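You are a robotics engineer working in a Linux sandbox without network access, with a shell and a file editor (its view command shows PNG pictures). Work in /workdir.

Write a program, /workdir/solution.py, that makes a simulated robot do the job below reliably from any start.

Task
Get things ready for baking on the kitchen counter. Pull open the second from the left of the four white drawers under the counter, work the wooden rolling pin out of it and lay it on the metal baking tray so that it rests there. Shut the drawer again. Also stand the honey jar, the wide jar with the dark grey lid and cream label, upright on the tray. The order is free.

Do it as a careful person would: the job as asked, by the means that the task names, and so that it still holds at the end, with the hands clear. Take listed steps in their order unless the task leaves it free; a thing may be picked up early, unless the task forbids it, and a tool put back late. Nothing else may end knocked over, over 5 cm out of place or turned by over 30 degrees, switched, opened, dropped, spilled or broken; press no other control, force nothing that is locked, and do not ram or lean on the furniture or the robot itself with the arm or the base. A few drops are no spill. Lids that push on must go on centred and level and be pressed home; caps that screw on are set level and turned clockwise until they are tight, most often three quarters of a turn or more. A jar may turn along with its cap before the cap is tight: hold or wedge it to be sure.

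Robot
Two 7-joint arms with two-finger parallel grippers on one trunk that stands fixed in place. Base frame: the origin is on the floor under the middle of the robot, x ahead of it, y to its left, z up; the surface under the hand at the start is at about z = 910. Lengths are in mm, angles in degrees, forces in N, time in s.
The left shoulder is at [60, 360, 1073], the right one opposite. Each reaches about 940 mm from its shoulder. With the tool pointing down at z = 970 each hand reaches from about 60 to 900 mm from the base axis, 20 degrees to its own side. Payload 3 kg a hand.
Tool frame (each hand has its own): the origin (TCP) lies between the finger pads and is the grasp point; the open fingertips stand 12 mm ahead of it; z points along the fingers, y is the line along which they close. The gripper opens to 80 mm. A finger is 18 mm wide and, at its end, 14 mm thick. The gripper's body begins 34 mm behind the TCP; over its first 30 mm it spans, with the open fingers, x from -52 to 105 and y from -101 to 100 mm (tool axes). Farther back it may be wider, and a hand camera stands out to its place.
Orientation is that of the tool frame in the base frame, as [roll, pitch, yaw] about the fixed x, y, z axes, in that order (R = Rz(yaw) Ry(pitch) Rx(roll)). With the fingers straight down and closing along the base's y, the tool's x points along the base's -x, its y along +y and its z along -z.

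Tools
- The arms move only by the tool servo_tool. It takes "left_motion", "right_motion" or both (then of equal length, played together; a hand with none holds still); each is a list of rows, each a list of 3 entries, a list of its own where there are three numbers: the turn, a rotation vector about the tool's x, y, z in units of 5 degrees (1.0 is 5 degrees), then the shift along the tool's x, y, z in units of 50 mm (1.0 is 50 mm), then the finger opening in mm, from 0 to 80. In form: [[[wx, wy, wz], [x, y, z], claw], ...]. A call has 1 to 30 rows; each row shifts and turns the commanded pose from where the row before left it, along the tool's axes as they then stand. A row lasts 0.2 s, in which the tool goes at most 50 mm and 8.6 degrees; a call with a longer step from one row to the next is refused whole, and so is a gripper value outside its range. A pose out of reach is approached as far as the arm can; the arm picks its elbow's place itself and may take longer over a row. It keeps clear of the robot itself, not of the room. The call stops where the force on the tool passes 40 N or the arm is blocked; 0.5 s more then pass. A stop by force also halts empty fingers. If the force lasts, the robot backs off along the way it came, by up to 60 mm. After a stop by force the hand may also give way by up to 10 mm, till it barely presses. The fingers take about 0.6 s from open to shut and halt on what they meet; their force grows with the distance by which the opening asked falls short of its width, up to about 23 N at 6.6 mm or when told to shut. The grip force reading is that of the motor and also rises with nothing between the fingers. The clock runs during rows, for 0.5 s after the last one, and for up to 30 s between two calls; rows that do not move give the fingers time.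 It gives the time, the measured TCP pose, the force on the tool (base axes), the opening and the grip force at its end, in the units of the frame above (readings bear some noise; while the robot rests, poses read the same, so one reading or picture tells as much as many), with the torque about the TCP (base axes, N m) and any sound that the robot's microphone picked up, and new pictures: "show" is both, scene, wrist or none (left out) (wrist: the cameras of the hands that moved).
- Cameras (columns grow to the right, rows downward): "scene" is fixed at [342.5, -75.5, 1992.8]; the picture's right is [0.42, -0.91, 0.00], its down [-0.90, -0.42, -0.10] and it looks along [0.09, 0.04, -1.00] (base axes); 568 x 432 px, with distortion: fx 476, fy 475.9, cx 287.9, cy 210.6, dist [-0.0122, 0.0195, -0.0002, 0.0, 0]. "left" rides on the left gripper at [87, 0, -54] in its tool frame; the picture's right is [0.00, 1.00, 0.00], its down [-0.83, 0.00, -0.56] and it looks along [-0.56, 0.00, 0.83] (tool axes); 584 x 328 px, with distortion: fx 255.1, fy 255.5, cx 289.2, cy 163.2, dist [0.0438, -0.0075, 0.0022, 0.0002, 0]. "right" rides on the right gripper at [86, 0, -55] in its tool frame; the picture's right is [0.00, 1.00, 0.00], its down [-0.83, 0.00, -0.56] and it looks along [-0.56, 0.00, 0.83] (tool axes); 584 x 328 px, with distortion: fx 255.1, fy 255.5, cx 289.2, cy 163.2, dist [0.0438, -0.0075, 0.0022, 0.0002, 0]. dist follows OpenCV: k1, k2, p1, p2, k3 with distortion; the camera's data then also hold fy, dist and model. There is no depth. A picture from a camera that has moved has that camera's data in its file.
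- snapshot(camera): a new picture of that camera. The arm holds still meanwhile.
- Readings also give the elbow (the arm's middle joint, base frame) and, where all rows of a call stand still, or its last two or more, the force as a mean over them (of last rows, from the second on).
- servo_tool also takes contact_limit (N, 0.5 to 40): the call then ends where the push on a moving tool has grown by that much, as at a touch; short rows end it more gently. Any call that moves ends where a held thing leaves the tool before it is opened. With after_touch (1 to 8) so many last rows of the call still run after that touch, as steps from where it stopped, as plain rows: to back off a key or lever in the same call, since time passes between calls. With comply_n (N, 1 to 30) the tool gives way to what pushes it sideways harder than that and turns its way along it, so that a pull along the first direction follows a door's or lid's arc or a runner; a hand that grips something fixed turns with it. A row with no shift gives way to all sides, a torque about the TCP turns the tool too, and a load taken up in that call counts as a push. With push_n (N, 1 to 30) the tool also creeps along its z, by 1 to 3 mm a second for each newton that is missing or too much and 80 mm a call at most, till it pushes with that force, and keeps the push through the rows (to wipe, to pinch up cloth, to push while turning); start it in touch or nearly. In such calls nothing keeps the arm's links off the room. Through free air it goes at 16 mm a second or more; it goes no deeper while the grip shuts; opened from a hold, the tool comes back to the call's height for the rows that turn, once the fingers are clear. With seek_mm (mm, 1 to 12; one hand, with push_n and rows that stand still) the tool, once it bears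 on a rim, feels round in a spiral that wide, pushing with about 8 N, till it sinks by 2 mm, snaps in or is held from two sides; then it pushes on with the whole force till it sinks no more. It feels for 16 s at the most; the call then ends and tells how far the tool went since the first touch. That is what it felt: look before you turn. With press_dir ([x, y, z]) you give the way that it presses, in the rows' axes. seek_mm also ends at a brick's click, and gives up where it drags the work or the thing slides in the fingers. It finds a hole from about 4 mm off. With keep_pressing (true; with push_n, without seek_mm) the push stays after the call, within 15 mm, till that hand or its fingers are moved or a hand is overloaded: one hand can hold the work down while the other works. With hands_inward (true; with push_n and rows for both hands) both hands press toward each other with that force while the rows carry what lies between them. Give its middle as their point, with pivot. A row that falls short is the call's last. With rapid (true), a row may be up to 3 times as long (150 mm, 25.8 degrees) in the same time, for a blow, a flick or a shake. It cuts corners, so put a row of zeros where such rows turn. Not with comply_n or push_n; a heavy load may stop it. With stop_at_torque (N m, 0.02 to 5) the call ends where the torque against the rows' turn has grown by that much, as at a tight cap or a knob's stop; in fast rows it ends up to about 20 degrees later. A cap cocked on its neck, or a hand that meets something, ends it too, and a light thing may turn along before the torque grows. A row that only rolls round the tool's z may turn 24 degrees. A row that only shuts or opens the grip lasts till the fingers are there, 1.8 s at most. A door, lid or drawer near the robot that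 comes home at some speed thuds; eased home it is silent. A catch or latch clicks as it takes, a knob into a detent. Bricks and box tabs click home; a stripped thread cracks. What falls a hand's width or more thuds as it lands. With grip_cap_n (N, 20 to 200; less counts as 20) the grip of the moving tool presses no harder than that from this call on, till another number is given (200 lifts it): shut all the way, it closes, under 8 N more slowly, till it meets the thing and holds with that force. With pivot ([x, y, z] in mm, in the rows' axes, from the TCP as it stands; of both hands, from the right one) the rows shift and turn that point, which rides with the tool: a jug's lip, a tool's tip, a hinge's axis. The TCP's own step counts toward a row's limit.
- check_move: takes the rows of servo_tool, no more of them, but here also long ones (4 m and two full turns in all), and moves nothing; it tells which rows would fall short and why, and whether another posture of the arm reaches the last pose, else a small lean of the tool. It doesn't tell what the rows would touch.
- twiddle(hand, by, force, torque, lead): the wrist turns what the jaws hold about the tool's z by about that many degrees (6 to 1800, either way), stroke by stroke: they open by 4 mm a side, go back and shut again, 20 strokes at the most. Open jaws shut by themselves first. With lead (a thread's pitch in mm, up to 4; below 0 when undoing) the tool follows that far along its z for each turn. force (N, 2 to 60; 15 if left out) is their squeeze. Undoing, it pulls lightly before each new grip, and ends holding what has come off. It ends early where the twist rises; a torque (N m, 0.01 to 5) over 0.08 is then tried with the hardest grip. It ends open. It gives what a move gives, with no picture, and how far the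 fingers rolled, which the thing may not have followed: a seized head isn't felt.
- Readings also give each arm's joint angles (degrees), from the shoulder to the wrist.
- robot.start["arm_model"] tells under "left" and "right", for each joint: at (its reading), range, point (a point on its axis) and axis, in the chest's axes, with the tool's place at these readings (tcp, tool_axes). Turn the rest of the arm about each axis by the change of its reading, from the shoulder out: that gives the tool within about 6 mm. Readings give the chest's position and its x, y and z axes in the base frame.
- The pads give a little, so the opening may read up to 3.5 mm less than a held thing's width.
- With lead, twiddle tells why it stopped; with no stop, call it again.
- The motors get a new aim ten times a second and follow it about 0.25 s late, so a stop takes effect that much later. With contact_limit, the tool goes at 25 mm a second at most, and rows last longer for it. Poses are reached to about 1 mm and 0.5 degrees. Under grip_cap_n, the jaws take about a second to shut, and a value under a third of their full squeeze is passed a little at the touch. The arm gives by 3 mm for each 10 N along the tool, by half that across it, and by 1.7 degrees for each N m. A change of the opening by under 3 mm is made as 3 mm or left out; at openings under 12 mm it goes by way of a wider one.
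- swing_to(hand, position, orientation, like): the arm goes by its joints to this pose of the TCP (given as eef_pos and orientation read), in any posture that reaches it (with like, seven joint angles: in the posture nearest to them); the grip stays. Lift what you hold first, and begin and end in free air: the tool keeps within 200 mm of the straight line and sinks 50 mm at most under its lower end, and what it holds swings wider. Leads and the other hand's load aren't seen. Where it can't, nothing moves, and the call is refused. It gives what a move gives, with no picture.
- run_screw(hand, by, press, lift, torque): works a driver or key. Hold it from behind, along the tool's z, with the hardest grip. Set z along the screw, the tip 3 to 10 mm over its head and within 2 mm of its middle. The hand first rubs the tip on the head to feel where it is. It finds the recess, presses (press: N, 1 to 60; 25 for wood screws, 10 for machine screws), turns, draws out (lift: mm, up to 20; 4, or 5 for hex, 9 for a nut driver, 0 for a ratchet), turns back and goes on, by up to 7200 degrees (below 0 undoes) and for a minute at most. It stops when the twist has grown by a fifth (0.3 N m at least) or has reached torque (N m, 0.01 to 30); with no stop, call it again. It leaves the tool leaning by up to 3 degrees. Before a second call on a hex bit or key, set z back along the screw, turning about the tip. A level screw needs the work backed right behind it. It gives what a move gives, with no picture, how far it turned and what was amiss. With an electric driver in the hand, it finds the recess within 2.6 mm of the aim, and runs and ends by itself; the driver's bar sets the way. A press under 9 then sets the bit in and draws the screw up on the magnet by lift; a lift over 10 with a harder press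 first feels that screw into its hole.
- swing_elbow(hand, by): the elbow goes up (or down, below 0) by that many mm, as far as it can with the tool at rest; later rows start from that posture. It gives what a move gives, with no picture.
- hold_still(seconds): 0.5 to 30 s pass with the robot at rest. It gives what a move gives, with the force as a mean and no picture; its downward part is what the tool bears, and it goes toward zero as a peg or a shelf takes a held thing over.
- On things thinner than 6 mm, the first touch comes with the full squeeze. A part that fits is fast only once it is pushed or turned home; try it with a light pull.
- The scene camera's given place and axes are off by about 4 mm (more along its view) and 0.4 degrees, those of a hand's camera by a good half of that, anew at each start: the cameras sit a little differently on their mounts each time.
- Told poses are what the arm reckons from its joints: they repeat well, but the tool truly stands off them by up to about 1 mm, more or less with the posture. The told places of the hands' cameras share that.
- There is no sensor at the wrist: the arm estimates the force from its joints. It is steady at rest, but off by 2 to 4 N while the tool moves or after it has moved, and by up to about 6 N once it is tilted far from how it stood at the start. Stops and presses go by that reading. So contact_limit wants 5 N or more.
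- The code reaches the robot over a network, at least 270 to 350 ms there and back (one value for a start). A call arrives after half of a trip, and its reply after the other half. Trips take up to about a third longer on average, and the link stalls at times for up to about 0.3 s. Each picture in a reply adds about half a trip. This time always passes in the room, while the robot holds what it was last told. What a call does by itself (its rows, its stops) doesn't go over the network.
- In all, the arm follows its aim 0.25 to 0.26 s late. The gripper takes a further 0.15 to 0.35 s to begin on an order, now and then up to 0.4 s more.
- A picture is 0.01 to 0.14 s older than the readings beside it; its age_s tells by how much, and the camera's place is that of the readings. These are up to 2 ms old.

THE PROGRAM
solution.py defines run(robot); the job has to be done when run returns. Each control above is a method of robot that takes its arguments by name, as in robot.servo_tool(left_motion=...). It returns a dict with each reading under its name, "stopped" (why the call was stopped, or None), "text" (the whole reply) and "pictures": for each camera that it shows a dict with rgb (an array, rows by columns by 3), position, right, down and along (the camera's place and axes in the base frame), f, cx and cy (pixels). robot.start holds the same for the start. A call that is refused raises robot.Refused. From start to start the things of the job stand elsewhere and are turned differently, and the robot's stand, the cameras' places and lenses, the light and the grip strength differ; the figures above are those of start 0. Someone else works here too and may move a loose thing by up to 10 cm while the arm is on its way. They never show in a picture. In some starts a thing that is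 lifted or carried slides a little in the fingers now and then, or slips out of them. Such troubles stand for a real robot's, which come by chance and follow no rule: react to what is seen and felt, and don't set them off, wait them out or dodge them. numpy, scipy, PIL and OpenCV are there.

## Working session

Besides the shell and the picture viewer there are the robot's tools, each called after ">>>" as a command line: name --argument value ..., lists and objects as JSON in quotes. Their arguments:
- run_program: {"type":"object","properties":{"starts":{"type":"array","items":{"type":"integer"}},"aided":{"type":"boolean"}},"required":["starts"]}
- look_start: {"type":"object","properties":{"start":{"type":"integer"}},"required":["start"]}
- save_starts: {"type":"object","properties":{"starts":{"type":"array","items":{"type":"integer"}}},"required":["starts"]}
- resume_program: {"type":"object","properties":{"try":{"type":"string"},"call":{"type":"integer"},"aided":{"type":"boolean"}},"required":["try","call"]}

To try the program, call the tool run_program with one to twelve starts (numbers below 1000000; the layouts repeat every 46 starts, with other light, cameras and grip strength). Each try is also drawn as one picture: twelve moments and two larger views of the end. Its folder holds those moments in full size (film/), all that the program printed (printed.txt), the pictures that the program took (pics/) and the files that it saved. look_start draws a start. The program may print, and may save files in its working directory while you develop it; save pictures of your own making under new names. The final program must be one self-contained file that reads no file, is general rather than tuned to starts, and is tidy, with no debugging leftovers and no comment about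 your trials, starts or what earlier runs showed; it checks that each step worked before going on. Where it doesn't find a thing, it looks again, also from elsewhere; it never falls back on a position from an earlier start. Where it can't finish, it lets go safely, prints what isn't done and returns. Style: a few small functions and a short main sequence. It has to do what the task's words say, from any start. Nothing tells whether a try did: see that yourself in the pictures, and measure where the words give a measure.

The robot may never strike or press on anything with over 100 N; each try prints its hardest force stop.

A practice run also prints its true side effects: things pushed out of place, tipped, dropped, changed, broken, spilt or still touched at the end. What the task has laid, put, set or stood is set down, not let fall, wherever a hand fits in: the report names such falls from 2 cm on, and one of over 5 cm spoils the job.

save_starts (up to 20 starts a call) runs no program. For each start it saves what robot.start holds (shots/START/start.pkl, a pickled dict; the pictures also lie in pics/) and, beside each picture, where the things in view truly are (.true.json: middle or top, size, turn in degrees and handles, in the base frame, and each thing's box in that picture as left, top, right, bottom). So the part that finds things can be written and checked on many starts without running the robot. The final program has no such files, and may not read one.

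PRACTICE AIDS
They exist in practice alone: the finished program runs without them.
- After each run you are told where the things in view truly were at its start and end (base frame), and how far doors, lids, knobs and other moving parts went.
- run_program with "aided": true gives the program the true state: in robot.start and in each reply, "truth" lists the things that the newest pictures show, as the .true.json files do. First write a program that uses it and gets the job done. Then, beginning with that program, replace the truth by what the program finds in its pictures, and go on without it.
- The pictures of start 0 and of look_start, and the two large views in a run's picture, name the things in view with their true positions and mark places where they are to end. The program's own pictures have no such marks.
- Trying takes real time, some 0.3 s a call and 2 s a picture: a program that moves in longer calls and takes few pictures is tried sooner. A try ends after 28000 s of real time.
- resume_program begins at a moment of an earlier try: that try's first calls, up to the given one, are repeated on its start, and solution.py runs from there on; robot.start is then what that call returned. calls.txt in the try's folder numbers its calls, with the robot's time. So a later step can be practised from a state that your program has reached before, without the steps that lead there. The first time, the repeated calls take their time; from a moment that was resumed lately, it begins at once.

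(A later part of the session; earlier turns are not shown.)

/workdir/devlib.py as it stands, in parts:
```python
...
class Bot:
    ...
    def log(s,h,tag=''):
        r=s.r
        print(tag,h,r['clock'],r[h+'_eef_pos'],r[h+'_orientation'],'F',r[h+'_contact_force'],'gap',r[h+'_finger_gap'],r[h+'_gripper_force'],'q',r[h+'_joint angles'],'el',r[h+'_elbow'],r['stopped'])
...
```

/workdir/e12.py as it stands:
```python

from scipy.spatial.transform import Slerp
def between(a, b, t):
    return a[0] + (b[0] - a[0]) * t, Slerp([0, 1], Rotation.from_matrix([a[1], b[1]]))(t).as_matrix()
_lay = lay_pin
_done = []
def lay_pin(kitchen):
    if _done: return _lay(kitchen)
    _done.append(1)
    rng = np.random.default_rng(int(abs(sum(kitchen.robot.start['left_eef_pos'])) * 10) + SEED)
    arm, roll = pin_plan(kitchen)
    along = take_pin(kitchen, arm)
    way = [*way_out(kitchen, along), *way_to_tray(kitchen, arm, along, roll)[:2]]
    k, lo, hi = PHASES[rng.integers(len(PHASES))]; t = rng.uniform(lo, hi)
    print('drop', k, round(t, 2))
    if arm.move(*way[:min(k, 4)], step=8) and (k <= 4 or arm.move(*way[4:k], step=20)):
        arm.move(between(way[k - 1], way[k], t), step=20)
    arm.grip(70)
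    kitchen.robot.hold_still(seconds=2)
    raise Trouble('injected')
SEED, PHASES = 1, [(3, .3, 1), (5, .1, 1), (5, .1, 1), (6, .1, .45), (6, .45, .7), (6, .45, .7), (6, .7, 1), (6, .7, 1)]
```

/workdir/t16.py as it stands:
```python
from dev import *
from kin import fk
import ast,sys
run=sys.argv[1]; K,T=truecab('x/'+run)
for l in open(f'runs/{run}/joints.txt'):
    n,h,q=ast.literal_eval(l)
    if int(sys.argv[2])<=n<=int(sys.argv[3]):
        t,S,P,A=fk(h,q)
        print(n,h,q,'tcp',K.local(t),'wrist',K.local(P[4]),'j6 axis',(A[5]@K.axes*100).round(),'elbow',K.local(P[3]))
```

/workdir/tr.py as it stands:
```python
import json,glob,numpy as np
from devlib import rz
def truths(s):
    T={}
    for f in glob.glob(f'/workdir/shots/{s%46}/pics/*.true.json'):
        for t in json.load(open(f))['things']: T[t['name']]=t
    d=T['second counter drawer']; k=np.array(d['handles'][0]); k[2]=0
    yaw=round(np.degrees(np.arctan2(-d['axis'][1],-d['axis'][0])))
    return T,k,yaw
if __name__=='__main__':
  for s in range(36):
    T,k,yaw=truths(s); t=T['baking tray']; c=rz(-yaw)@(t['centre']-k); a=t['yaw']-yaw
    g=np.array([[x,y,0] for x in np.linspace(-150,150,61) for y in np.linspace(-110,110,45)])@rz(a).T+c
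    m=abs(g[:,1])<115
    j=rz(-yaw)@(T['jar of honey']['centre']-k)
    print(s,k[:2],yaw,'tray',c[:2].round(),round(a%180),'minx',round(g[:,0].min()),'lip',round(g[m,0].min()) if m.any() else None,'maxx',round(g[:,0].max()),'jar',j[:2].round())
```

```bash
cd /workdir; python lg.py 022_start14 10 70 | grep -v -E "aim|withdraw|park" | head -40
```

```text
10 snap L survey (drawer [771 162 731] 0) (tray [703 16 922] -127 0) (jar [947 -124 962] 147 0)
12 snap L survey
  # jar 0.55
  # tray 0.82
  # cooker 0.4
15 swing R [pick_jar] 33 [771 -168 1220] [-180 -58 15] F [1 0 -1] gap 80
16 snap R follow_jar
  # jar 0.8
  # heading 15.13 15.13 58.0 25.41
18 R pick_jar 36 [878 -138 1048] [-180 -58 15] F [1 0 -2] gap 80
19 snap R follow_jar (jar [993 -97 962] 146 0)
  # jar 0.69
stand_jar: the jar was moved
25 snap L survey
27 snap L survey
29 snap L survey
  # jar 0.51
  # tray 0.81
  # cooker 0.41
32 swing R [pick_jar] 70 [817 -142 1220] [-180 -58 16] F [2 0 -2] gap 80
33 snap R follow_jar
  # jar 0.95
34 check R jar_heading row 1 2 3 4 (row 1: the arm is stretched; 70 mm and 1°; no clear posture reaches the last pose from here)
35 check R jar_heading row 1 2 3 4 (row 1: the arm is stretched; 70 mm and 3°; no clear posture reaches the last pose from here)
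36 check R jar_heading row 1 2 3 4 (row 1: the arm is stretched; 71 mm and 0°; no clear posture reaches the last pose from here)
37 check R jar_heading row 1 2 3 4 (row 1: the arm is stretched; 71 mm and 3°; no clear posture reaches the last pose from here)
38 check R jar_heading row 1 2 3 4 (row 1: the arm is stretched; 72 mm and 0°; no clear posture reaches the last pose from here)
39 check R jar_heading row 1 2 3 4 (row 1: the arm is stretched; 73 mm and 5°; no clear posture reaches the last pose from here)
40 check R jar_heading row 1 2 3 4 (row 1: the arm is stretched; 74 mm and 2°; no clear posture reaches the last pose from here)
41 check R jar_heading row 1 2 3 4 (row 1: the arm is stretched; 76 mm and 6°; no clear posture reaches the last pose from here)
42 check R jar_heading row 1 2 3 4 (row 1: the arm is stretched; 78 mm and 3°; no clear posture reaches the last pose from here)
43 check R jar_heading row 1 2 3 4 (row 1: the arm is stretched; 79 mm and 7°; no clear posture reaches the last pose from here)
44 check R jar_heading row 1 2 3 4 (row 1: joint 7; 82 mm and 4°; no clear posture reaches the last pose from here)
45 check R jar_heading row 1 2 3 4 (row 1: joint 7; 86 mm and 5°; no clear posture reaches the last pose from here)
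46 check R jar_heading row 1 2 3 4 (row 1: the arm is stretched; 82 mm and 9°; no clear posture reaches the last pose from here)
47 check R jar_heading row 1 2 3 4 (row 1: joint 7; 93 mm and 7°; no clear posture reaches the last pose from here)
48 check R jar_heading row 1 2 3 4 (row 1: the arm is stretched; 88 mm and 11°; no clear posture reaches the last pose from here)
49 check R jar_heading row 1 2 3 4 (row 1: joint 7; 99 mm and 8°; no clear posture reaches the last pose from here)
50 check R jar_heading row 1 2 3 4 (row 1: the arm is stretched; 93 mm and 12°; no clear posture reaches the last pose from here)
51 check R jar_heading row 1 2 3 4 (row 1: the arm is stretched; 100 mm and 15°; no clear posture reaches the last pose from here)
```

```bash
cd /workdir; cat > t19.py <<'E'
import glob,ast,re,sys,numpy as np
from tr import truths
lo=np.array([-164,-99,-164,6,-164,-33,-209]); hi=np.array([164,99,164,174,164,179,119])
seen=set()
for run in sorted(glob.glob('runs/0[12][0-9]_start*'),reverse=True):
    try: J={n:(h,np.array(q)) for n,h,q in map(ast.literal_eval,open(run+'/joints.txt'))}
    except FileNotFoundError: continue
    s=int(run.split('start')[1]); T,k,yaw=truths(s)
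    cur=None; out=[]
    for l in open(run+'/log.txt'):
        if '# knob' in l: cur=[l.split()[2][0]+l.split()[3],[]]; out.append(cur)
        m=re.match(r'(\d+) servo \w+ .*'+sys.argv[1],l)
        if m and cur: cur[1].append(J[int(m[1])][1])
    key=(tuple(k),yaw)
    if key in seen or len(out)<2: continue
    seen.add(key)
    def d(c):
        Q=np.array(c[1]); M=np.minimum(Q-lo,hi-Q).min(0); return f'{c[0]} j{M.argmin()+1}:{M.min():.0f}'
    print(run[5:],k[:2],yaw,[d(c) for c in out if c[1]])
E
python t19.py slide_by_knob; grep -E '^\((15|18|32),' runs/022_start14/joints.txt; grep -E '^\((1[5-9]|2[01]),' runs/020_start15/joints.txt; python lg.py 020_start15 15 22
```

```text
022_start35 [568. 112.] 0 ['l-15.0 j7:0', 'l-15.0 j6:9']
022_start34 [518. 162.] 0 ['l-15.0 j6:0', 'l-15.0 j6:0']
022_start33 [ 517. -216.] -45 ['r15.0 j7:20', 'r15.0 j2:22']
022_start32 [518. 212.] 0 ['r15.0 j7:2', 'l-15.0 j6:-0', 'l-15.0 j6:0', 'l-15.0 j6:0']
022_start24 [518. 163.] 0 ['l-15.0 j6:1', 'l-15.0 j6:1']
022_start0 [468. 163.] 0 ['l-15.0 j6:0', 'l-15.0 j6:0']
020_start8 [468. 112.] 0 ['l-15.0 j4:10', 'l-15.0 j6:9']
020_start7 [ 517. -287.] -45 ['r15.0 j7:18', 'r15.0 j4:24']
020_start29 [518. -38.] 0 ['r15.0 j2:16', 'r15.0 j2:19']
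020_start26 [468.  13.] 0 ['l-15.0 j2:20', 'l-15.0 j2:20']
020_start15 [568.  13.] 0 ['l-15.0 j7:0', 'l-15.0 j7:0']
017_start11 [568. 162.] 0 ['l-15.0 j7:0', 'l-15.0 j6:1']
017_start1 [605. 128.] 45 ['l-15.0 j7:-0', 'l-15.0 j7:-0', 'l-15.0 j7:-0']
(15, 'right', [-1.5, 10.9, 15.9, 108.2, -15.8, 3.2, -167.1])
(18, 'right', [11.1, 42.0, 1.4, 84.7, -25.1, -5.0, -157.4])
(32, 'right', [8.5, 19.6, 7.8, 95.6, -8.7, 7.2, -173.6])
(17, 'right', [2.6, 43.4, 1.8, 82.4, -18.3, -3.9, -163.6])
(19, 'right', [1.0, 64.0, 7.4, 53.0, -18.4, 5.2, -168.4])
(20, 'right', [1.2, 63.9, 7.2, 53.1, -18.5, 5.2, -168.3])
(21, 'right', [3.3, 42.7, 0.7, 84.2, -18.4, -5.1, -163.2])
15 snap R follow_jar (drawer [771 13 731] 0) (tray [727 -157 922] -140 0) (jar [980 -260 962] -75 0)
  # jar 0.98
  # heading 6.09 6.09 58.0 49.61
17 R pick_jar 36 [912 -269 1050] [-180 -58 6] F [-1 -1 0] gap 80
18 snap R follow_jar
  # jar 0.97
19 R pick_jar 41 [976 -261 1004] [-180 -58 6] F [-2 -1 0] gap 80
20 R [g pick_jar] 43 [975 -261 1004] [180 -58 7] F [-2 0 1] gap 67
21 R pick_jar 46 [906 -269 1046] [-180 -58 6] F [-1 -1 -3] gap 67
  # heading 15.64 15.64 58.0 185.28
```

```bash
cd /workdir; python t16.py 022_start32 33 42 | cut -c1-175; echo; python t16.py 022_start35 33 42 | cut -c1-175; echo;  python t16.py 022_start34 33 42 | cut -c1-175; echo; python t16.py 017_start1 38 45 | cut -c1-175; echo; python t16.py 020_start29 33 42 | cut -c1-175
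```

```text
33 left [-23.9, -43.0, -4.3, 130.8, -2.9, 92.3, -6.8] tcp [-187.9  308.  1249.4] wrist [-265.8  268.2 1456.7] j6 axis [-46.  89.  -0.] elbow [-602.6   90.7 1360.2]
36 right [45.0, 50.7, 26.6, 94.4, -87.6, 66.1, 116.2] tcp [-85.5   8.6 802. ] wrist [-216.6  -31.9  980.3] j6 axis [-59. -58. -56.] elbow [-278.2 -339.9 1216.1]
38 right [46.0, 60.0, 19.9, 84.3, -98.1, 65.2, 116.6] tcp [ -3.3   0.4 760.9] wrist [-158.3  -37.9  919.5] j6 axis [-47. -63. -61.] elbow [-261.1 -327.7 1163.8]
39 right [46.0, 60.0, 19.9, 84.3, -98.1, 65.1, 116.6] tcp [ -3.6   0.7 760.8] wrist [-158.3  -37.9  919.5] j6 axis [-47. -63. -61.] elbow [-261.1 -327.7 1163.8]
40 right [45.0, 53.2, 30.0, 96.7, -83.6, 67.1, 117.3] tcp [-142.     0.5  762.4] wrist [-251.8  -30.9  956.2] j6 axis [-65. -60. -47.] elbow [-278.  -333.6 1205.1]
41 right [45.0, 53.2, 30.0, 96.7, -83.6, 67.1, 117.3] tcp [-142.     0.5  762.4] wrist [-251.8  -30.9  956.2] j6 axis [-65. -60. -47.] elbow [-278.  -333.6 1205.1]
42 right [41.4, 49.9, 34.0, 96.6, -75.6, 66.1, 111.5] tcp [-146.3    9.7  799.7] wrist [-240.4  -27.2 1000.7] j6 axis [-76. -48. -44.] elbow [-274.1 -348.4 1224.2]

34 left [-32.0, 53.2, 66.3, 143.4, -130.0, 77.2, 118.5] tcp [-79.  -11.9 806.2] wrist [-209.    27.1  985.6] j6 axis [ 57. -61.  55.] elbow [-236.5  328.6 1235.7]
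36 left [-26.8, 61.7, 55.3, 131.7, -146.3, 78.6, 116.9] tcp [  1.8  -1.5 759.4] wrist [-152.6   36.9  918.4] j6 axis [ 48. -63.  61.] elbow [-209.2  323.  1181.5]
37 left [-27.0, 61.6, 55.3, 131.8, -146.3, 78.6, 116.9] tcp [  2.2   0.3 759.7] wrist [-152.3   38.3  918.6] j6 axis [ 48. -63.  61.] elbow [-209.6  323.9 1182. ]
38 left [-31.7, 61.5, 64.5, 147.3, -129.1, 84.2, 118.3] tcp [-137.4   -0.1  760.4] wrist [-246.7   28.1  954.9] j6 axis [ 65. -61.  45.] elbow [-218.2  339.5 1192.6]
39 left [-31.7, 61.5, 64.5, 147.3, -129.0, 84.1, 118.3] tcp [-137.8   -0.2  760.2] wrist [-246.7   28.1  954.9] j6 axis [ 65. -61.  45.] elbow [-218.2  339.5 1192.6]
40 left [-37.5, 60.6, 74.0, 147.4, -117.2, 80.1, 111.8] tcp [-142.2  -15.8  803.4] wrist [-233.9   23.5 1005. ] j6 axis [ 76. -49.  44.] elbow [-232.5  359.5 1208.3]
41 left [-56.2, 66.8, 121.0, 125.3, -52.9, 99.0, 78.6] tcp [-142.3   -1.7 1139.8] wrist [-159.5   85.1 1346.6] j6 axis [98. 20. -0.] elbow [-297.   436.1 1236.5]
42 left [-23.1, -43.2, -4.8, 130.9, -3.1, 92.1, -6.9] tcp [-237.6  407.5 1249.8] wrist [-316.8  368.4 1456.6] j6 axis [-45.  89.  -0.] elbow [-654.6  193.  1359.6]

33 left [-24.0, -43.4, -4.3, 131.1, -2.9, 91.9, -7.1] tcp [-188.5  358.2 1249.8] wrist [-267.9  317.6 1456.3] j6 axis [-46.  89.  -0.] elbow [-604.3  139.7 1359.1]
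35 left [-63.5, -63.2, 120.1, 161.0, -1.0, -26.6, 73.9] tcp [-85.8 -12.  803.1] wrist [-257.7   46.1  936.1] j6 axis [63. 11. 77.] elbow [-528.3 -103.  1178.6]
37 left [-73.4, -86.8, 122.7, 146.4, 0.7, -32.9, 82.6] tcp [  1.5   1.  759.6] wrist [-179.7   60.   879.1] j6 axis [ 52. -10.  85.] elbow [-482.3 -126.6 1046.1]
38 left [-73.4, -86.8, 122.7, 146.4, 0.7, -32.8, 82.6] tcp [  1.6   1.4 759.6] wrist [-179.7   60.   879.1] j6 axis [ 52. -10.  85.] elbow [-482.3 -126.6 1046.1]
39 left [-61.4, -61.9, 124.7, 163.3, -7.3, -23.7, 81.9] tcp [-137.7   -0.2  760.2] wrist [-284.8   48.7  923.3] j6 axis [74. -4. 68.] elbow [-542.5  -98.6 1180.4]
40 left [-61.4, -61.9, 124.7, 163.3, -7.3, -23.6, 81.9] tcp [-137.7    0.2  760.2] wrist [-284.8   48.7  923.3] j6 axis [74. -4. 68.] elbow [-542.5  -98.6 1180.4]
41 left [-58.9, -46.2, 114.0, 166.7, -13.2, -15.5, 74.4] tcp [-142.7   -4.8  803.7] wrist [-283.6   42.9  972.5] j6 axis [78. 13. 61.] elbow [-523.3  -56.1 1267.5]
42 left [4.7, -36.9, 21.9, 140.7, 13.8, 74.5, 18.4] tcp [-141.2    3.4 1140. ] wrist [-224.4   33.  1346.9] j6 axis [32. 95. -1.] elbow [-588.6  177.9 1371.7]

38 left [66.8, 41.8, -26.1, 110.8, -43.3, 51.3, 118.9] tcp [-79.2 -16.5 803.3] wrist [-209.6   21.   982.6] j6 axis [ 58. -61.  55.] elbow [-286.3  289.1 1259.2]
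40 left [70.5, 54.5, -37.6, 109.6, -44.1, 42.6, 119.1] tcp [  4.6   0.4 760.6] wrist [-147.7   34.8  922.5] j6 axis [ 48. -66.  59.] elbow [-302.9  261.3 1203.3]
41 left [70.5, 54.6, -37.6, 109.5, -44.2, 42.7, 119.0] tcp [  4.9   0.2 760.5] wrist [-147.8   34.5  922. ] j6 axis [ 47. -66.  59.] elbow [-303.   261.1 1202.8]
42 left [76.3, 47.0, -31.3, 111.8, -25.0, 47.0, 110.8] tcp [-133.8    0.   760.2] wrist [-250.    32.6  950. ] j6 axis [ 70. -49.  51.] elbow [-329.7  288.6 1237. ]
43 left [76.4, 46.9, -31.4, 112.1, -25.3, 46.5, 110.7] tcp [-133.8    0.   760.1] wrist [-249.5   33.9  950. ] j6 axis [ 70. -50.  51.] elbow [-329.9  289.  1237.5]
44 left [73.9, 39.9, -30.2, 112.7, -21.9, 48.1, 106.2] tcp [-139.   -13.   803.7] wrist [-240.7   26.5 1000.4] j6 axis [ 79. -39.  48.] elbow [-309.3  304.  1269.7]
45 left [63.1, -1.3, -26.5, 109.6, -0.4, 71.5, 82.2] tcp [-138.4    1.  1140.5] wrist [-150.4   88.4 1347.4] j6 axis [99. 14. -0.] elbow [-207.   474.7 1390.6]

34 right [-57.7, -60.4, 114.8, 145.0, -24.0, -4.9, 95.0] tcp [-86.3  13.3 804.8] wrist [-237.4  -41.6  962.1] j6 axis [-65. -25. -71.] elbow [-550.6  -35.2 1199. ]
36 right [-67.3, -82.7, 117.0, 133.1, -17.8, -12.6, 98.1] tcp [  3.2   1.8 760.5] wrist [-166.2  -51.3  898.7] j6 axis [-52. -35. -78.] elbow [-512.9   -0.  1076. ]
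37 right [-67.3, -82.7, 117.0, 133.2, -17.8, -12.7, 98.1] tcp [  3.    1.1 760.5] wrist [-166.3  -51.9  898.8] j6 axis [-52. -35. -78.] elbow [-512.9   -0.  1076. ]
38 right [-58.5, -56.2, 122.1, 147.0, -21.3, -1.3, 93.9] tcp [-134.7   -0.1  760.9] wrist [-269.9  -43.7  935.3] j6 axis [-74. -24. -63.] elbow [-548.3  -40.7 1212.3]
39 right [-58.5, -56.2, 122.1, 147.0, -21.3, -1.3, 93.9] tcp [-134.7   -0.1  760.9] wrist [-269.9  -43.7  935.3] j6 axis [-74. -24. -63.] elbow [-548.3  -40.7 1212.3]
40 right [-60.2, -41.5, 119.2, 148.2, -23.6, 5.0, 86.8] tcp [-140.3   12.9  802. ] wrist [-264.4  -36.3  983.1] j6 axis [-81.  -8. -58.] elbow [-514.5  -78.3 1283. ]
41 right [5.2, -23.6, 35.0, 128.2, 14.3, 71.9, 33.5] tcp [-139.2    0.7 1140.3] wrist [-212.4  -48.9 1347.2] j6 axis [-55.  83.   1.] elbow [-526.6 -280.7 1389.7]
42 right [-22.7, -43.2, -5.1, 130.8, -3.4, 92.3, -6.5] tcp [-188.2 -481.9 1250.2] wrist [-267.2 -443.  1457.2] j6 axis [45. 89.  0.] elbow [-605.2 -268.4 1359.6]
```

```bash
cd /workdir; ls; wc -l p1.py p2.py p3.py shim.py e12.py; cat p1.py
```

```text
col.py
dev.py
devlib.py
e1.py
e10.py
e11.py
e12.py
e2.py
e3.py
e4.py
e5.py
e6.py
e7.py
e8.py
e9.py
geo.py
kin.py
lg.py
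lst.py
mk.sh
mk2.sh
mont.py
p1.py
p1_020.py
p2.py
p3.py
p3_020.py
pics
pv.py
runs
sh.py
shim.py
shots
shp.py
solution.py
start0
t1.py
t10.py
t11.py
t12.py
t13.py
t14.py
t15.py
t16.py
t17.py
t18.py
t19.py
t2.py
t3.py
t4.py
t5.py
t6.py
t7.py
t8.py
t9.py
tr.py
v
  303 p1.py
  102 p2.py
  553 p3.py
   45 shim.py
   21 e12.py
 1024 total
"""Stand the honey jar on the baking tray, fetch the rolling pin from the drawer onto it, shut the drawer.

Lengths are in mm and angles in degrees. The cabinet's frame has its origin on the floor under the
knob of the shut drawer, x into the counter and y to the left; the drawer's frame slides out with it.
"""
import itertools

import cv2
import numpy as np
from scipy.spatial.transform import Rotation

# Sizes of the furniture and of the things.
COUNTER_TOP, COUNTER_UNDERSIDE = 910, 830
FRONT_X, FRONT_WIDTH, FRONT_FOOT, KNOB_Z = 23, 315, 676, 760
DRAWER_PANEL_X, DRAWER_PANEL_TOP, DRAWER_TRAVEL = 41, 824, 358
DRAWER_FLOOR, DRAWER_WALL_TOP, DRAWER_HALF_WIDTH, DRAWER_INSIDE_X = 701, 794, 123, 49
TRAY_HALF, TRAY_FLOOR, TRAY_RIM = np.array([150, 110]), 917, 935
JAR_RADIUS, JAR_HEIGHT, LID_RADIUS = 34, 105, 31
BARREL_RADIUS, BARREL_HALF, HANDLE_RADIUS, PIN_HALF = 23, 110, 10, 180
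COOKER_LID_Z, COOKER_LID_RADIUS, COOKER_RADIUS = 1115, 125, 157
ROBOT_TABLE_X = 160

BRIGHT, WARM, GREEN = range(3)
UP = np.array([0., 0., 1.])
FIXED = (0, 0, 1)


# ---------------------------------------------------------------- geometry

def turn(axis, angle):
    return Rotation.from_euler(axis, angle, degrees=True).as_matrix()


def placed(poses, points):
    """The points (m, 3) carried by each of the level poses (n, 3: x, y, yaw), as (n, m, 3)."""
    x, y, yaw = np.asarray(poses, float).T[:, :, None]
    cos, sin = np.cos(np.radians(yaw)), np.sin(np.radians(yaw))
    px, py, pz = np.asarray(points, float).T
    return np.stack([x + cos * px - sin * py, y + sin * px + cos * py, pz + 0 * x], -1)


class Frame:
    """A level frame, given by its origin and yaw in the base frame."""

    def __init__(self, x, y, yaw):
        self.origin, self.yaw, self.axes = np.array([x, y, 0.]), yaw, turn('z', yaw)

    def __call__(self, x, y, z=0.):
        return self.origin + self.axes @ [x, y, z]

    def spread(self, points):
        return points @ self.axes.T + self.origin

    def local(self, points):
        return (np.asarray(points) - self.origin) @ self.axes

    def shifted(self, x, y, yaw=0.):
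        return Frame(*self(x, y)[:2], self.yaw + yaw)

    def compose(self, poses):
        """Level poses given in this frame, in the base frame."""
        return np.c_[poses[:, :2] @ self.axes[:2, :2].T + self.origin[:2], poses[:, 2] + self.yaw]


def bearing(vector):
    return np.degrees(np.arctan2(vector[1], vector[0]))


def lattice(*axes):
    return np.array(list(itertools.product(*axes)), float)


# ---------------------------------------------------------------- seeing

class View:
    """A picture as layers of log brightness, warmth and greenness that can be read at places in the room."""

    def __init__(self, camera, covered=()):
        self.camera, self.eye = camera, np.array(camera['position'], float)
        red, green, blue = cv2.split(np.log(cv2.GaussianBlur(camera['rgb'].astype(np.float32), (0, 0), .7) + 4))
        layers = cv2.merge([(red + green + blue) / 3, red - blue, green - (red + blue) / 2])
        self.layers = cv2.resize(layers, None, fx=2, fy=2)
        hidden = np.ones(self.layers.shape[:2], np.uint8)
        hidden[2:-2, 2:-2] = 0
        for corners in covered:
            cv2.fillConvexPoly(hidden, cv2.convexHull(np.stack(self.pixels(corners), -1)), 1)
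        self.layers[hidden > 0] = np.nan

    def pixels(self, points):
        cam = self.camera
        x, y, depth = np.moveaxis((points - self.eye) @ np.transpose([cam['right'], cam['down'], cam['along']]), -1, 0)
        x, y = x / np.maximum(depth, 1), y / np.maximum(depth, 1)
        k1, k2, p1, p2, k3 = cam['dist']
        r2 = np.minimum(x * x + y * y, 3)
        gain = 1 + r2 * (k1 + r2 * (k2 + r2 * k3))
        u = cam['cx'] + cam['f'] * (x * gain + 2 * p1 * x * y + p2 * (r2 + 2 * x * x))
        v = cam['cy'] + cam['fy'] * (y * gain + 2 * p2 * x * y + p1 * (r2 + 2 * y * y))
        return (2 * u + 1).astype(np.int32), (2 * v + 1).astype(np.int32)

    def at(self, points, layer=slice(None)):
        """The layers' values where the points show; NaN where they don't."""
        u, v = self.pixels(points)
        rows, columns = self.layers.shape[:2]
        return self.layers[v.clip(0, rows - 1), u.clip(0, columns - 1), layer]


def seen_mean(values, least=1):
    """Mean of the seen values along the last axis, as if `least` of them had been seen at the fewest."""
    return np.nansum(values, -1) / np.maximum(np.isfinite(values).sum(-1), least)


def contrast(views, poses, high, low, layer, full):
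    """For each pose, how well the layer is greater at the points `high` than at `low`: -1 to 1."""
    high, low = placed(poses, high), placed(poses, low)
    steps = [np.clip((view.at(high, layer) - view.at(low, layer)) / full, -1, 1) for view in views]
    return seen_mean(np.stack(steps, -1))


def best_fit(score, *spans, seeds=4):
    """Where the score peaks, and the peak: a grid over the spans (low, high, step), then ever finer ones."""
    grid = lattice(*[np.arange(low, high + step / 2, step) for low, high, step in spans])
    values = np.concatenate([score(part) for part in np.array_split(grid, len(grid) // 1500 + 1)])
    around = lattice(*[(0, -1, 1, -2, 2) if high > low else (0,) for low, high, _ in spans]) * [s[2] for s in spans]
    peaks = []
    for best in grid[np.argsort(-values)[:seeds]]:
        for scale in (.5, .5, .25, .12):
            values = score(best + scale * around)
            best = best + scale * around[values.argmax()]
        peaks.append((best, values.max()))
    return max(peaks, key=lambda peak: peak[1])


def dark_line(views, poses, points, across):
    return np.minimum(*[contrast(views, poses, points + side * np.array(across), points, BRIGHT, .5) for side in (-1, 1)])


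def counter_edge_score(views, poses):
    """The wooden edge against the white fronts, and the gap under the drawers."""
    along = np.arange(-780, 480, 15)
    edge = lattice([0], along, [COUNTER_UNDERSIDE])
    wood = contrast(views, poses, edge + [5, 0, 0], edge - [5, 0, 0], WARM, .25)
    return wood.mean(1) + dark_line(views, poses, lattice([FRONT_X], along, [FRONT_FOOT]), [0, 0, 12]).mean(1)


def fronts_score(views, poses):
    """The gaps between the drawer fronts, and the green post to the left of the first."""
    heights = np.arange(690, 790, 8)
    gaps = lattice([FRONT_X], FRONT_WIDTH * np.array([-1.5, -.5, .5, 1.5]), heights)
    post = lattice([FRONT_X], 1.5 * FRONT_WIDTH + np.array([15, 40]), heights)
    green = contrast(views, poses, post, post - [0, 60, 0], GREEN, .25)
    return dark_line(views, poses, gaps, [0, 7, 0]).mean(1) + green.mean(1)


def find_cabinet(views):
    """The cabinet's frame, and whether the views leave no doubt of it."""
    def facing(lines):
        yaw, distance = lines.T
        return np.c_[distance * np.cos(np.radians(yaw)), distance * np.sin(np.radians(yaw)), yaw]
    line, edge = best_fit(lambda lines: counter_edge_score(views, facing(lines)), (-80, 80, 1), (330, 800, 4))
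    counter = Frame(*facing(line[None])[0])
    shift, fronts = best_fit(lambda shifts: fronts_score(views, counter.compose(shifts)), FIXED, (-700, 700, 2), FIXED)
    note('cabinet', edge, fronts)
    return counter.shifted(*shift), edge > .7 and fronts > .9


def refine_cabinet(view, cabinet):
    """The cabinet's frame from a close view of the gaps beside the shut drawer; None if they aren't there."""
    gaps = lattice([FRONT_X], [-FRONT_WIDTH / 2, FRONT_WIDTH / 2], np.arange(690, 810, 3))

    def score(shifts):
        poses = cabinet.compose(shifts)
        return sum(contrast([view], poses, gaps + [0, side, 0], gaps, BRIGHT, 1.5) for side in (-7, -5, 5, 7)).mean(1)
    shift, value = best_fit(score, (-14, 14, 2), (-14, 14, 2), FIXED)
    note('front', *shift, value)
    return cabinet.shifted(*shift) if value > .5 else None


def find_opening(view, cabinet):
    """How far the drawer is out, by the line between its white front and its wooden inside; None if unseen."""
    edge = lattice([DRAWER_PANEL_X], np.arange(-110, 111, 10), [DRAWER_PANEL_TOP])

    def score(shifts):
        return contrast([view], cabinet.compose(shifts), edge + [3, 0, 0], edge - [3, 0, 0], WARM, .6).mean(1)
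    shift, value = best_fit(score, (-380, -55, 1), FIXED, FIXED)
    note('opening', -shift[0], value)
    return -shift[0] if value > .4 else None


def tray_outline(inset):
    long, short = TRAY_HALF - inset
    return np.r_[lattice(np.linspace(-125, 125, 11), [-short, short], [TRAY_RIM - 2]),
                 lattice([-long, long], np.linspace(-85, 85, 8), [TRAY_RIM - 2])]


def tray_score(views, poses, width):
    """A grey rectangle of the tray's size on the wooden counter."""
    return contrast(views, poses, tray_outline(-width), tray_outline(width), WARM, .25).mean(1)


def refine_tray(views, rough, scope):
    spans = (-scope, scope, scope / 5), (-scope, scope, scope / 5), (-.4 * scope, .4 * scope, scope / 10)
    shift, value = best_fit(lambda shifts: tray_score(views, rough.compose(shifts), 5), *spans)
    return rough.shifted(*shift), value


def search_area(cabinet, near, step):
    """Spans over the whole counter, or over a hand's width or so around a place."""
    if near is None:
        return (20, 520, step), (-600, 350, step)
    return [(middle - 125, middle + 125, step) for middle in cabinet.local([*near[:2], 0])[:2]]


def find_tray(views, cabinet, near=None):
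    """The tray's frame, and how well it fits."""
    rough, _ = best_fit(lambda shifts: tray_score(views, cabinet.compose(shifts), 14), *search_area(cabinet, near, 14), (0, 174, 6))
    return refine_tray(views, cabinet.shifted(*rough), 15)


def ring(radius, z, count=24):
    angles = np.linspace(0, 2 * np.pi, count, endpoint=False)
    return np.c_[radius * np.cos(angles), radius * np.sin(angles), np.full(count, z)]


def ramp(values, low, high):
    return np.clip((values - low) / (high - low), 0, 1)


def wood_colour(view, cabinet):
    counter = lattice(np.arange(20, 480, 20), np.arange(-450, 200, 20), [COUNTER_TOP])
    return np.nanmedian(view.at(cabinet.spread(counter)), 0)


def jar_score(view, wood, spots, width):
    """A dark grey disc at the lid's height with a sharp rim, over a warm-coloured body where that shows."""
    poses = np.c_[spots, bearing((view.eye[:2] - spots).T)]
    top = COUNTER_TOP + JAR_HEIGHT
    lid = view.at(placed(poses, np.r_[ring(LID_RADIUS - 7, top, 12), ring(10, top, 4)])) - wood
    grey = (ramp(-lid[..., BRIGHT], .1, .3) * ramp(-lid[..., WARM], .04, .12) * ramp(lid[..., WARM], -.7, -.5)
            * ramp(-abs(lid[..., GREEN] + .04), -.12, -.06))
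    step = view.at(placed(poses, ring(LID_RADIUS + width, top))) - view.at(placed(poses, ring(LID_RADIUS - width, top)))
    rim = np.tanh(abs(step[..., BRIGHT]) / .5 + step[..., WARM] / .2)
    side = lattice([JAR_RADIUS - 3], [-14, 0, 14], COUNTER_TOP + np.array([30, 50, 70]))
    body = seen_mean(ramp(view.at(placed(poses, side), WARM) - wood[WARM], -.12, -.02))
    from_above = 1 - ramp((np.linalg.norm(view.eye[:2] - spots, axis=1) - LID_RADIUS) / (view.eye[2] - top), .15, .3)
    return grey.mean(1) * rim.mean(1) * np.maximum(body, from_above)


def find_jar(views, cabinet, near=None):
    """Where the honey jar stands (x, y); None if it is not seen."""
    woods = [wood_colour(view, cabinet) for view in views]

    def score(spots, width):
        spots = spots @ cabinet.axes[:2, :2].T + cabinet.origin[:2]
        return seen_mean(np.stack([jar_score(*pair, spots, width) for pair in zip(views, woods)], -1), min(2, len(views)))
    rough, value = best_fit(lambda spots: score(spots, 5), *search_area(cabinet, near, 5))
    spot, _ = best_fit(lambda spots: score(spots, 1.5), *[(c - 6, c + 6, 1) for c in rough])
    note('jar', value)
    return cabinet(*spot)[:2] if value > .3 else None


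def find_cooker(views, cabinet):
    """The middle (x, y) of the rice cooker, by its bluish glass lid in a cream rim."""
    woods = [wood_colour(view, cabinet) for view in views]
    inner, outer = ring(COOKER_LID_RADIUS - 15, COOKER_LID_Z + 4), ring(COOKER_LID_RADIUS + 15, COOKER_LID_Z - 15)

    def score(spots):
        poses = cabinet.compose(np.c_[spots, np.zeros(len(spots))])
        lid = np.concatenate([view.at(placed(poses, inner * [.7, .7, 1])) - wood for view, wood in zip(views, woods)], 1)
        blue = ramp(-lid[..., WARM], .2, .35) * ramp(-abs(lid[..., GREEN]), -.12, -.06)
        return seen_mean(blue, 12) * contrast(views, poses, outer, inner, WARM, .4).mean(1)
    spot, value = best_fit(score, (100, 520, 10), (-800, 500, 10))
    note('cooker', value)
    return cabinet(*spot)[:2] if value > .25 else None


def pin_axis(yaw, pitch=0.):
    yaw, pitch = np.radians(yaw), np.radians(pitch)
    return np.stack([np.cos(yaw) * np.cos(pitch), np.sin(yaw) * np.cos(pitch), -np.sin(pitch)], -1)


def pin_score(view, middles, axes, margin):
    """The pin's outline: lighter or warmer inside than a margin beyond, along its sides and at the barrel's ends."""
    across = np.cross(view.eye - middles, axes)
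    across /= np.linalg.norm(across, axis=1, keepdims=True)
    facing = np.cross(axes, across)

    def step(inside, outside):
        a, b = [view.at(middles[:, None] + places @ np.stack([axes, across, facing], 1)) for places in (inside, outside)]
        return np.tanh((a - b)[..., BRIGHT] / .3 + np.maximum((a - b)[..., WARM], 0) / .3)
    stations = np.r_[np.arange(-102, 103, 12), np.arange(120, 175, 10), -np.arange(120, 175, 10)]
    radii = np.where(abs(stations) < BARREL_HALF, BARREL_RADIUS, HANDLE_RADIUS)
    left, right = [step(np.c_[stations, side * radii * .6, radii * .8], np.c_[stations, side * (radii + margin), 0 * radii]) for side in (1, -1)]
    shoulders = lattice([-1, 1], [-17, -14, 14, 17], [1])
    ends = step(shoulders * [BARREL_HALF - 5, 1, 16], shoulders * [BARREL_HALF + 4, 1, 16])
    return seen_mean(left + right + np.minimum(left, right), 20) / 3 + seen_mean(ends, 4) / 5


def find_pin(views, frame, x, y, z, yaw, pitch=FIXED, margin=1.5):
    """The pin's place (x, y, z, yaw, pitch) in the frame, searched over the spans given, and how well it fits."""
    def score(places):
        middles, axes = frame.spread(places[:, :3]), pin_axis(places[:, 3] + frame.yaw, places[:, 4])
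        return np.mean([pin_score(view, middles, axes, margin) for view in views], 0)
    return best_fit(score, x, y, z, yaw, pitch, seeds=8)
```

```bash
cd /workdir; cat p2.py; cat shim.py; cat e12.py; cat mk2.sh
```

```text
# ---------------------------------------------------------------- moving

class Trouble(Exception):
    """A step has not worked."""


def tool(heading, tilt=0., spin=0.):
    """Tool axes: fingers down, then tipped toward the heading. The camera is behind them, at spin 180 ahead."""
    return turn('z', heading) @ turn('y', -tilt) @ np.diag([-1., 1., -1.]) @ turn('z', spin)


class Arm:
    """One arm. A pose is (position, axes) of the tool in the base frame; a way is a series of poses."""
    CAMERA_PLACE, CAMERA_TILT = np.array([87., 0., -54.]), 34
    DOWN_POSTURE, REACHING_POSTURE = (0, -20, 0, 120, 0, 80, 0), (0, 10, 0, 100, 0, 20, -180)

    def __init__(self, robot, name):
        self.robot, self.name, self.side = robot, name, 1 if name == 'left' else -1
        self.shoulder = np.array([60., 360. * self.side, 1073.])
        self.reply, self.claw = robot.start, 80

    @property
    def pose(self):
        angles = self.reply[self.name + '_orientation']
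        return np.array(self.reply[self.name + '_eef_pos']), Rotation.from_euler('xyz', angles, degrees=True).as_matrix()

    @property
    def gap(self):
        return self.reply[self.name + '_finger_gap']

    def distance(self, place):
        return np.linalg.norm(place[:2] - self.shoulder[:2])

    def rows(self, way, step, angle):
        (position, axes), rows = self.pose, []
        for target, target_axes in way:
            spin = Rotation.from_matrix(axes.T @ target_axes).as_rotvec()
            count = int(max(np.linalg.norm(target - position) / step, np.degrees(np.linalg.norm(spin)) / angle)) + 1
            for _ in range(count):
                rows.append([list(np.degrees(spin) / count / 5), list((target - position) @ axes / count / 50), float(self.claw)])
                axes = axes @ Rotation.from_rotvec(spin / count).as_matrix()
            position = target
        return rows

    def reaches(self, *way):
        return 'every row is in reach' in self.robot.check_move(**{self.name + '_motion': self.rows(way, 4000, 360)})['text']

    def move(self, *way, step=45, **options):
        """Follow the way at `step` mm a row, and tell whether the tool got to its end."""
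        rows = self.rows(way, step, np.clip(step / 4, 1.5, 8))
        for first in range(0, len(rows), 30):
            self.reply = self.robot.servo_tool(**{self.name + '_motion': rows[first:first + 30]}, **options)
            if self.reply['stopped']:
                return False
        (position, axes), (target, target_axes) = self.pose, way[-1]
        return np.linalg.norm(position - target) < 8 and Rotation.from_matrix(axes.T @ target_axes).magnitude() < .06

    def go(self, *way, **options):
        if not self.move(*way, **options):
            raise Trouble(f'the {self.name} arm was stopped short')

    def grip(self, claw):
        self.claw = claw
        self.reply = self.robot.servo_tool(**{self.name + '_motion': [[[0, 0, 0], [0, 0, 0], float(claw)]] * 2})

    def swing(self, position, axes, posture):
        angles = Rotation.from_matrix(axes).as_euler('xyz', degrees=True)
        try:
            self.reply = self.robot.swing_to(hand=self.name, position=list(position), orientation=list(angles), like=list(posture))
        except self.robot.Refused:
            self.move((position, axes))

    def within_reach(self, position, limit):
        """The position, pulled toward the shoulder till it is no farther from it than the limit."""
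        return position + (self.shoulder - position) * [1, 1, 0] * max(0, 1 - limit / self.distance(position))

    def park(self):
        place = np.array([330., 520. * self.side, 1250.])
        if np.linalg.norm(self.pose[0] - place) > 20 and self.pose[0][2] > 1100:
            self.swing(place, tool(20 * self.side), self.DOWN_POSTURE)

    def aim(self, eye, target, limit=680):
        """Bring the camera to the eye, or as near to it as is handy, looking at the target."""
        position = eye
        for _ in range(3):
            sight = target - eye
            axes = tool(bearing(sight), np.degrees(np.arctan2(np.linalg.norm(sight[:2]), -sight[2])) - self.CAMERA_TILT)
            position = self.within_reach(eye - axes @ self.CAMERA_PLACE, limit)
            eye = position + axes @ self.CAMERA_PLACE
        self.move((position, axes))

    def boxes(self, *corners):
        position, axes = self.pose
        return [position + box @ axes.T for box in corners]

    def look(self, covered=()):
        """A view from the hand, leaving out its own fingers and the boxes given."""
        half = self.gap / 2
        finger = np.r_[lattice([-12, 12], [half - 1, half + 17], [14, -8]), lattice([-14, 14], [half, half + 28], [-34])]
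        return View(self.robot.snapshot(camera=self.name)['pictures'][self.name], [*self.boxes(finger, finger * [1, -1, 1]), *covered])


import sys as _sys, time as _time
def note(*a):
    print('  #', *[x if isinstance(x, str) else round(float(x), 2) for x in a])
_J, _S = [], []
class _Log:
    def __init__(s, robot):
        s._r, s.start, s.Refused, s.n = robot, robot.start, robot.Refused, 0
        s.joints = _J
    def __getattr__(s, name):
        f = getattr(s._r, name)
        def call(**k):
            s.n += 1
            fr = _sys._getframe(1); who = []
            while fr and len(who) < 2:
                if fr.f_code.co_name not in ('move', 'go', 'call', '<genexpr>', '<listcomp>'): who.append(f'{fr.f_code.co_name}:{fr.f_lineno}')
                fr = fr.f_back
            fr = _sys._getframe(1)
            while fr and 'kitchen' not in fr.f_locals: fr = fr.f_back
            if fr:
                K = fr.f_locals['kitchen']
                _S.append((s.n, {k_: [*map(float, v.origin[:2]), float(v.yaw)] if isinstance(v, Frame) else np.asarray(v).tolist() for k_, v in vars(K).items() if k_ not in ('robot', 'arms')}, [float(a.claw) for a in K.arms]))
            try: r = f(**k)
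            except s.Refused as e:
                print(s.n, name, who, 'REFUSED', e); raise
            h = k.get('hand') or k.get('camera') or ('left' if 'left_motion' in k else 'right')
            if name == 'check_move':
                if 'every row' not in r['text']: print(s.n, 'check', h, who[-1], r['text'][-150:].replace('\n', ' '))
            elif name == 'snapshot':
                print(s.n, 'snap', h, who[-1], *[(t['name'], t['centre'], t.get('yaw'), t.get('foot_top_z') if 'pin' in t['name'] else t.get('tilt'), t.get('now')) for t in r.get('truth', []) if t['name'] in ('rolling pin', 'jar of honey', 'baking tray', 'second counter drawer')])
            else:
                print(s.n, name[:5], h, who[0] if who[0][:4] not in ('grip','swin') else who, r['clock'], r[h + '_eef_pos'], r[h + '_orientation'], 'F', r[h + '_contact_force'], 'gap', r[h + '_finger_gap'], r['stopped'] or '', *[l[l.find('can:') + 4:] for l in r['text'].split('\n') if 'out of reach' in l], ('SOUND ' + r['text'][r['text'].find('ound'):][:120]) if 'sound' in r['text'].lower() else '')
                s.joints.append((s.n, h, r[h + '_joint angles']))
            return r
        return call
_run = run
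def run(robot):
    import io, contextlib
    buf = io.StringIO()
    try:
        with contextlib.redirect_stdout(buf): _run(_Log(robot))
    finally:
        open('log.txt', 'w').write(buf.getvalue()); open('state.txt', 'w').write('\n'.join(map(str, _S))); open('joints.txt', 'w').write('\n'.join(map(str, _J)))
        print('\n'.join(l for l in buf.getvalue().split('\n') if l and not l[0].isdigit() and not l.startswith('  #')))

from scipy.spatial.transform import Slerp
def between(a, b, t):
    return a[0] + (b[0] - a[0]) * t, Slerp([0, 1], Rotation.from_matrix([a[1], b[1]]))(t).as_matrix()
_lay = lay_pin
_done = []
def lay_pin(kitchen):
    if _done: return _lay(kitchen)
    _done.append(1)
    rng = np.random.default_rng(int(abs(sum(kitchen.robot.start['left_eef_pos'])) * 10) + SEED)
    arm, roll = pin_plan(kitchen)
    along = take_pin(kitchen, arm)
    way = [*way_out(kitchen, along), *way_to_tray(kitchen, arm, along, roll)[:2]]
    k, lo, hi = PHASES[rng.integers(len(PHASES))]; t = rng.uniform(lo, hi)
    print('drop', k, round(t, 2))
    if arm.move(*way[:min(k, 4)], step=8) and (k <= 4 or arm.move(*way[4:k], step=20)):
        arm.move(between(way[k - 1], way[k], t), step=20)
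    arm.grip(70)
    kitchen.robot.hold_still(seconds=2)
    raise Trouble('injected')
SEED, PHASES = 1, [(3, .3, 1), (5, .1, 1), (5, .1, 1), (6, .1, .45), (6, .45, .7), (6, .45, .7), (6, .7, 1), (6, .7, 1)]
#!/bin/bash
cd /workdir; cat p1.py p2.py p3.py shim.py > solution.py; python -m pyflakes solution.py 2>/dev/null; python -c "import ast;ast.parse(open('solution.py').read())"
```

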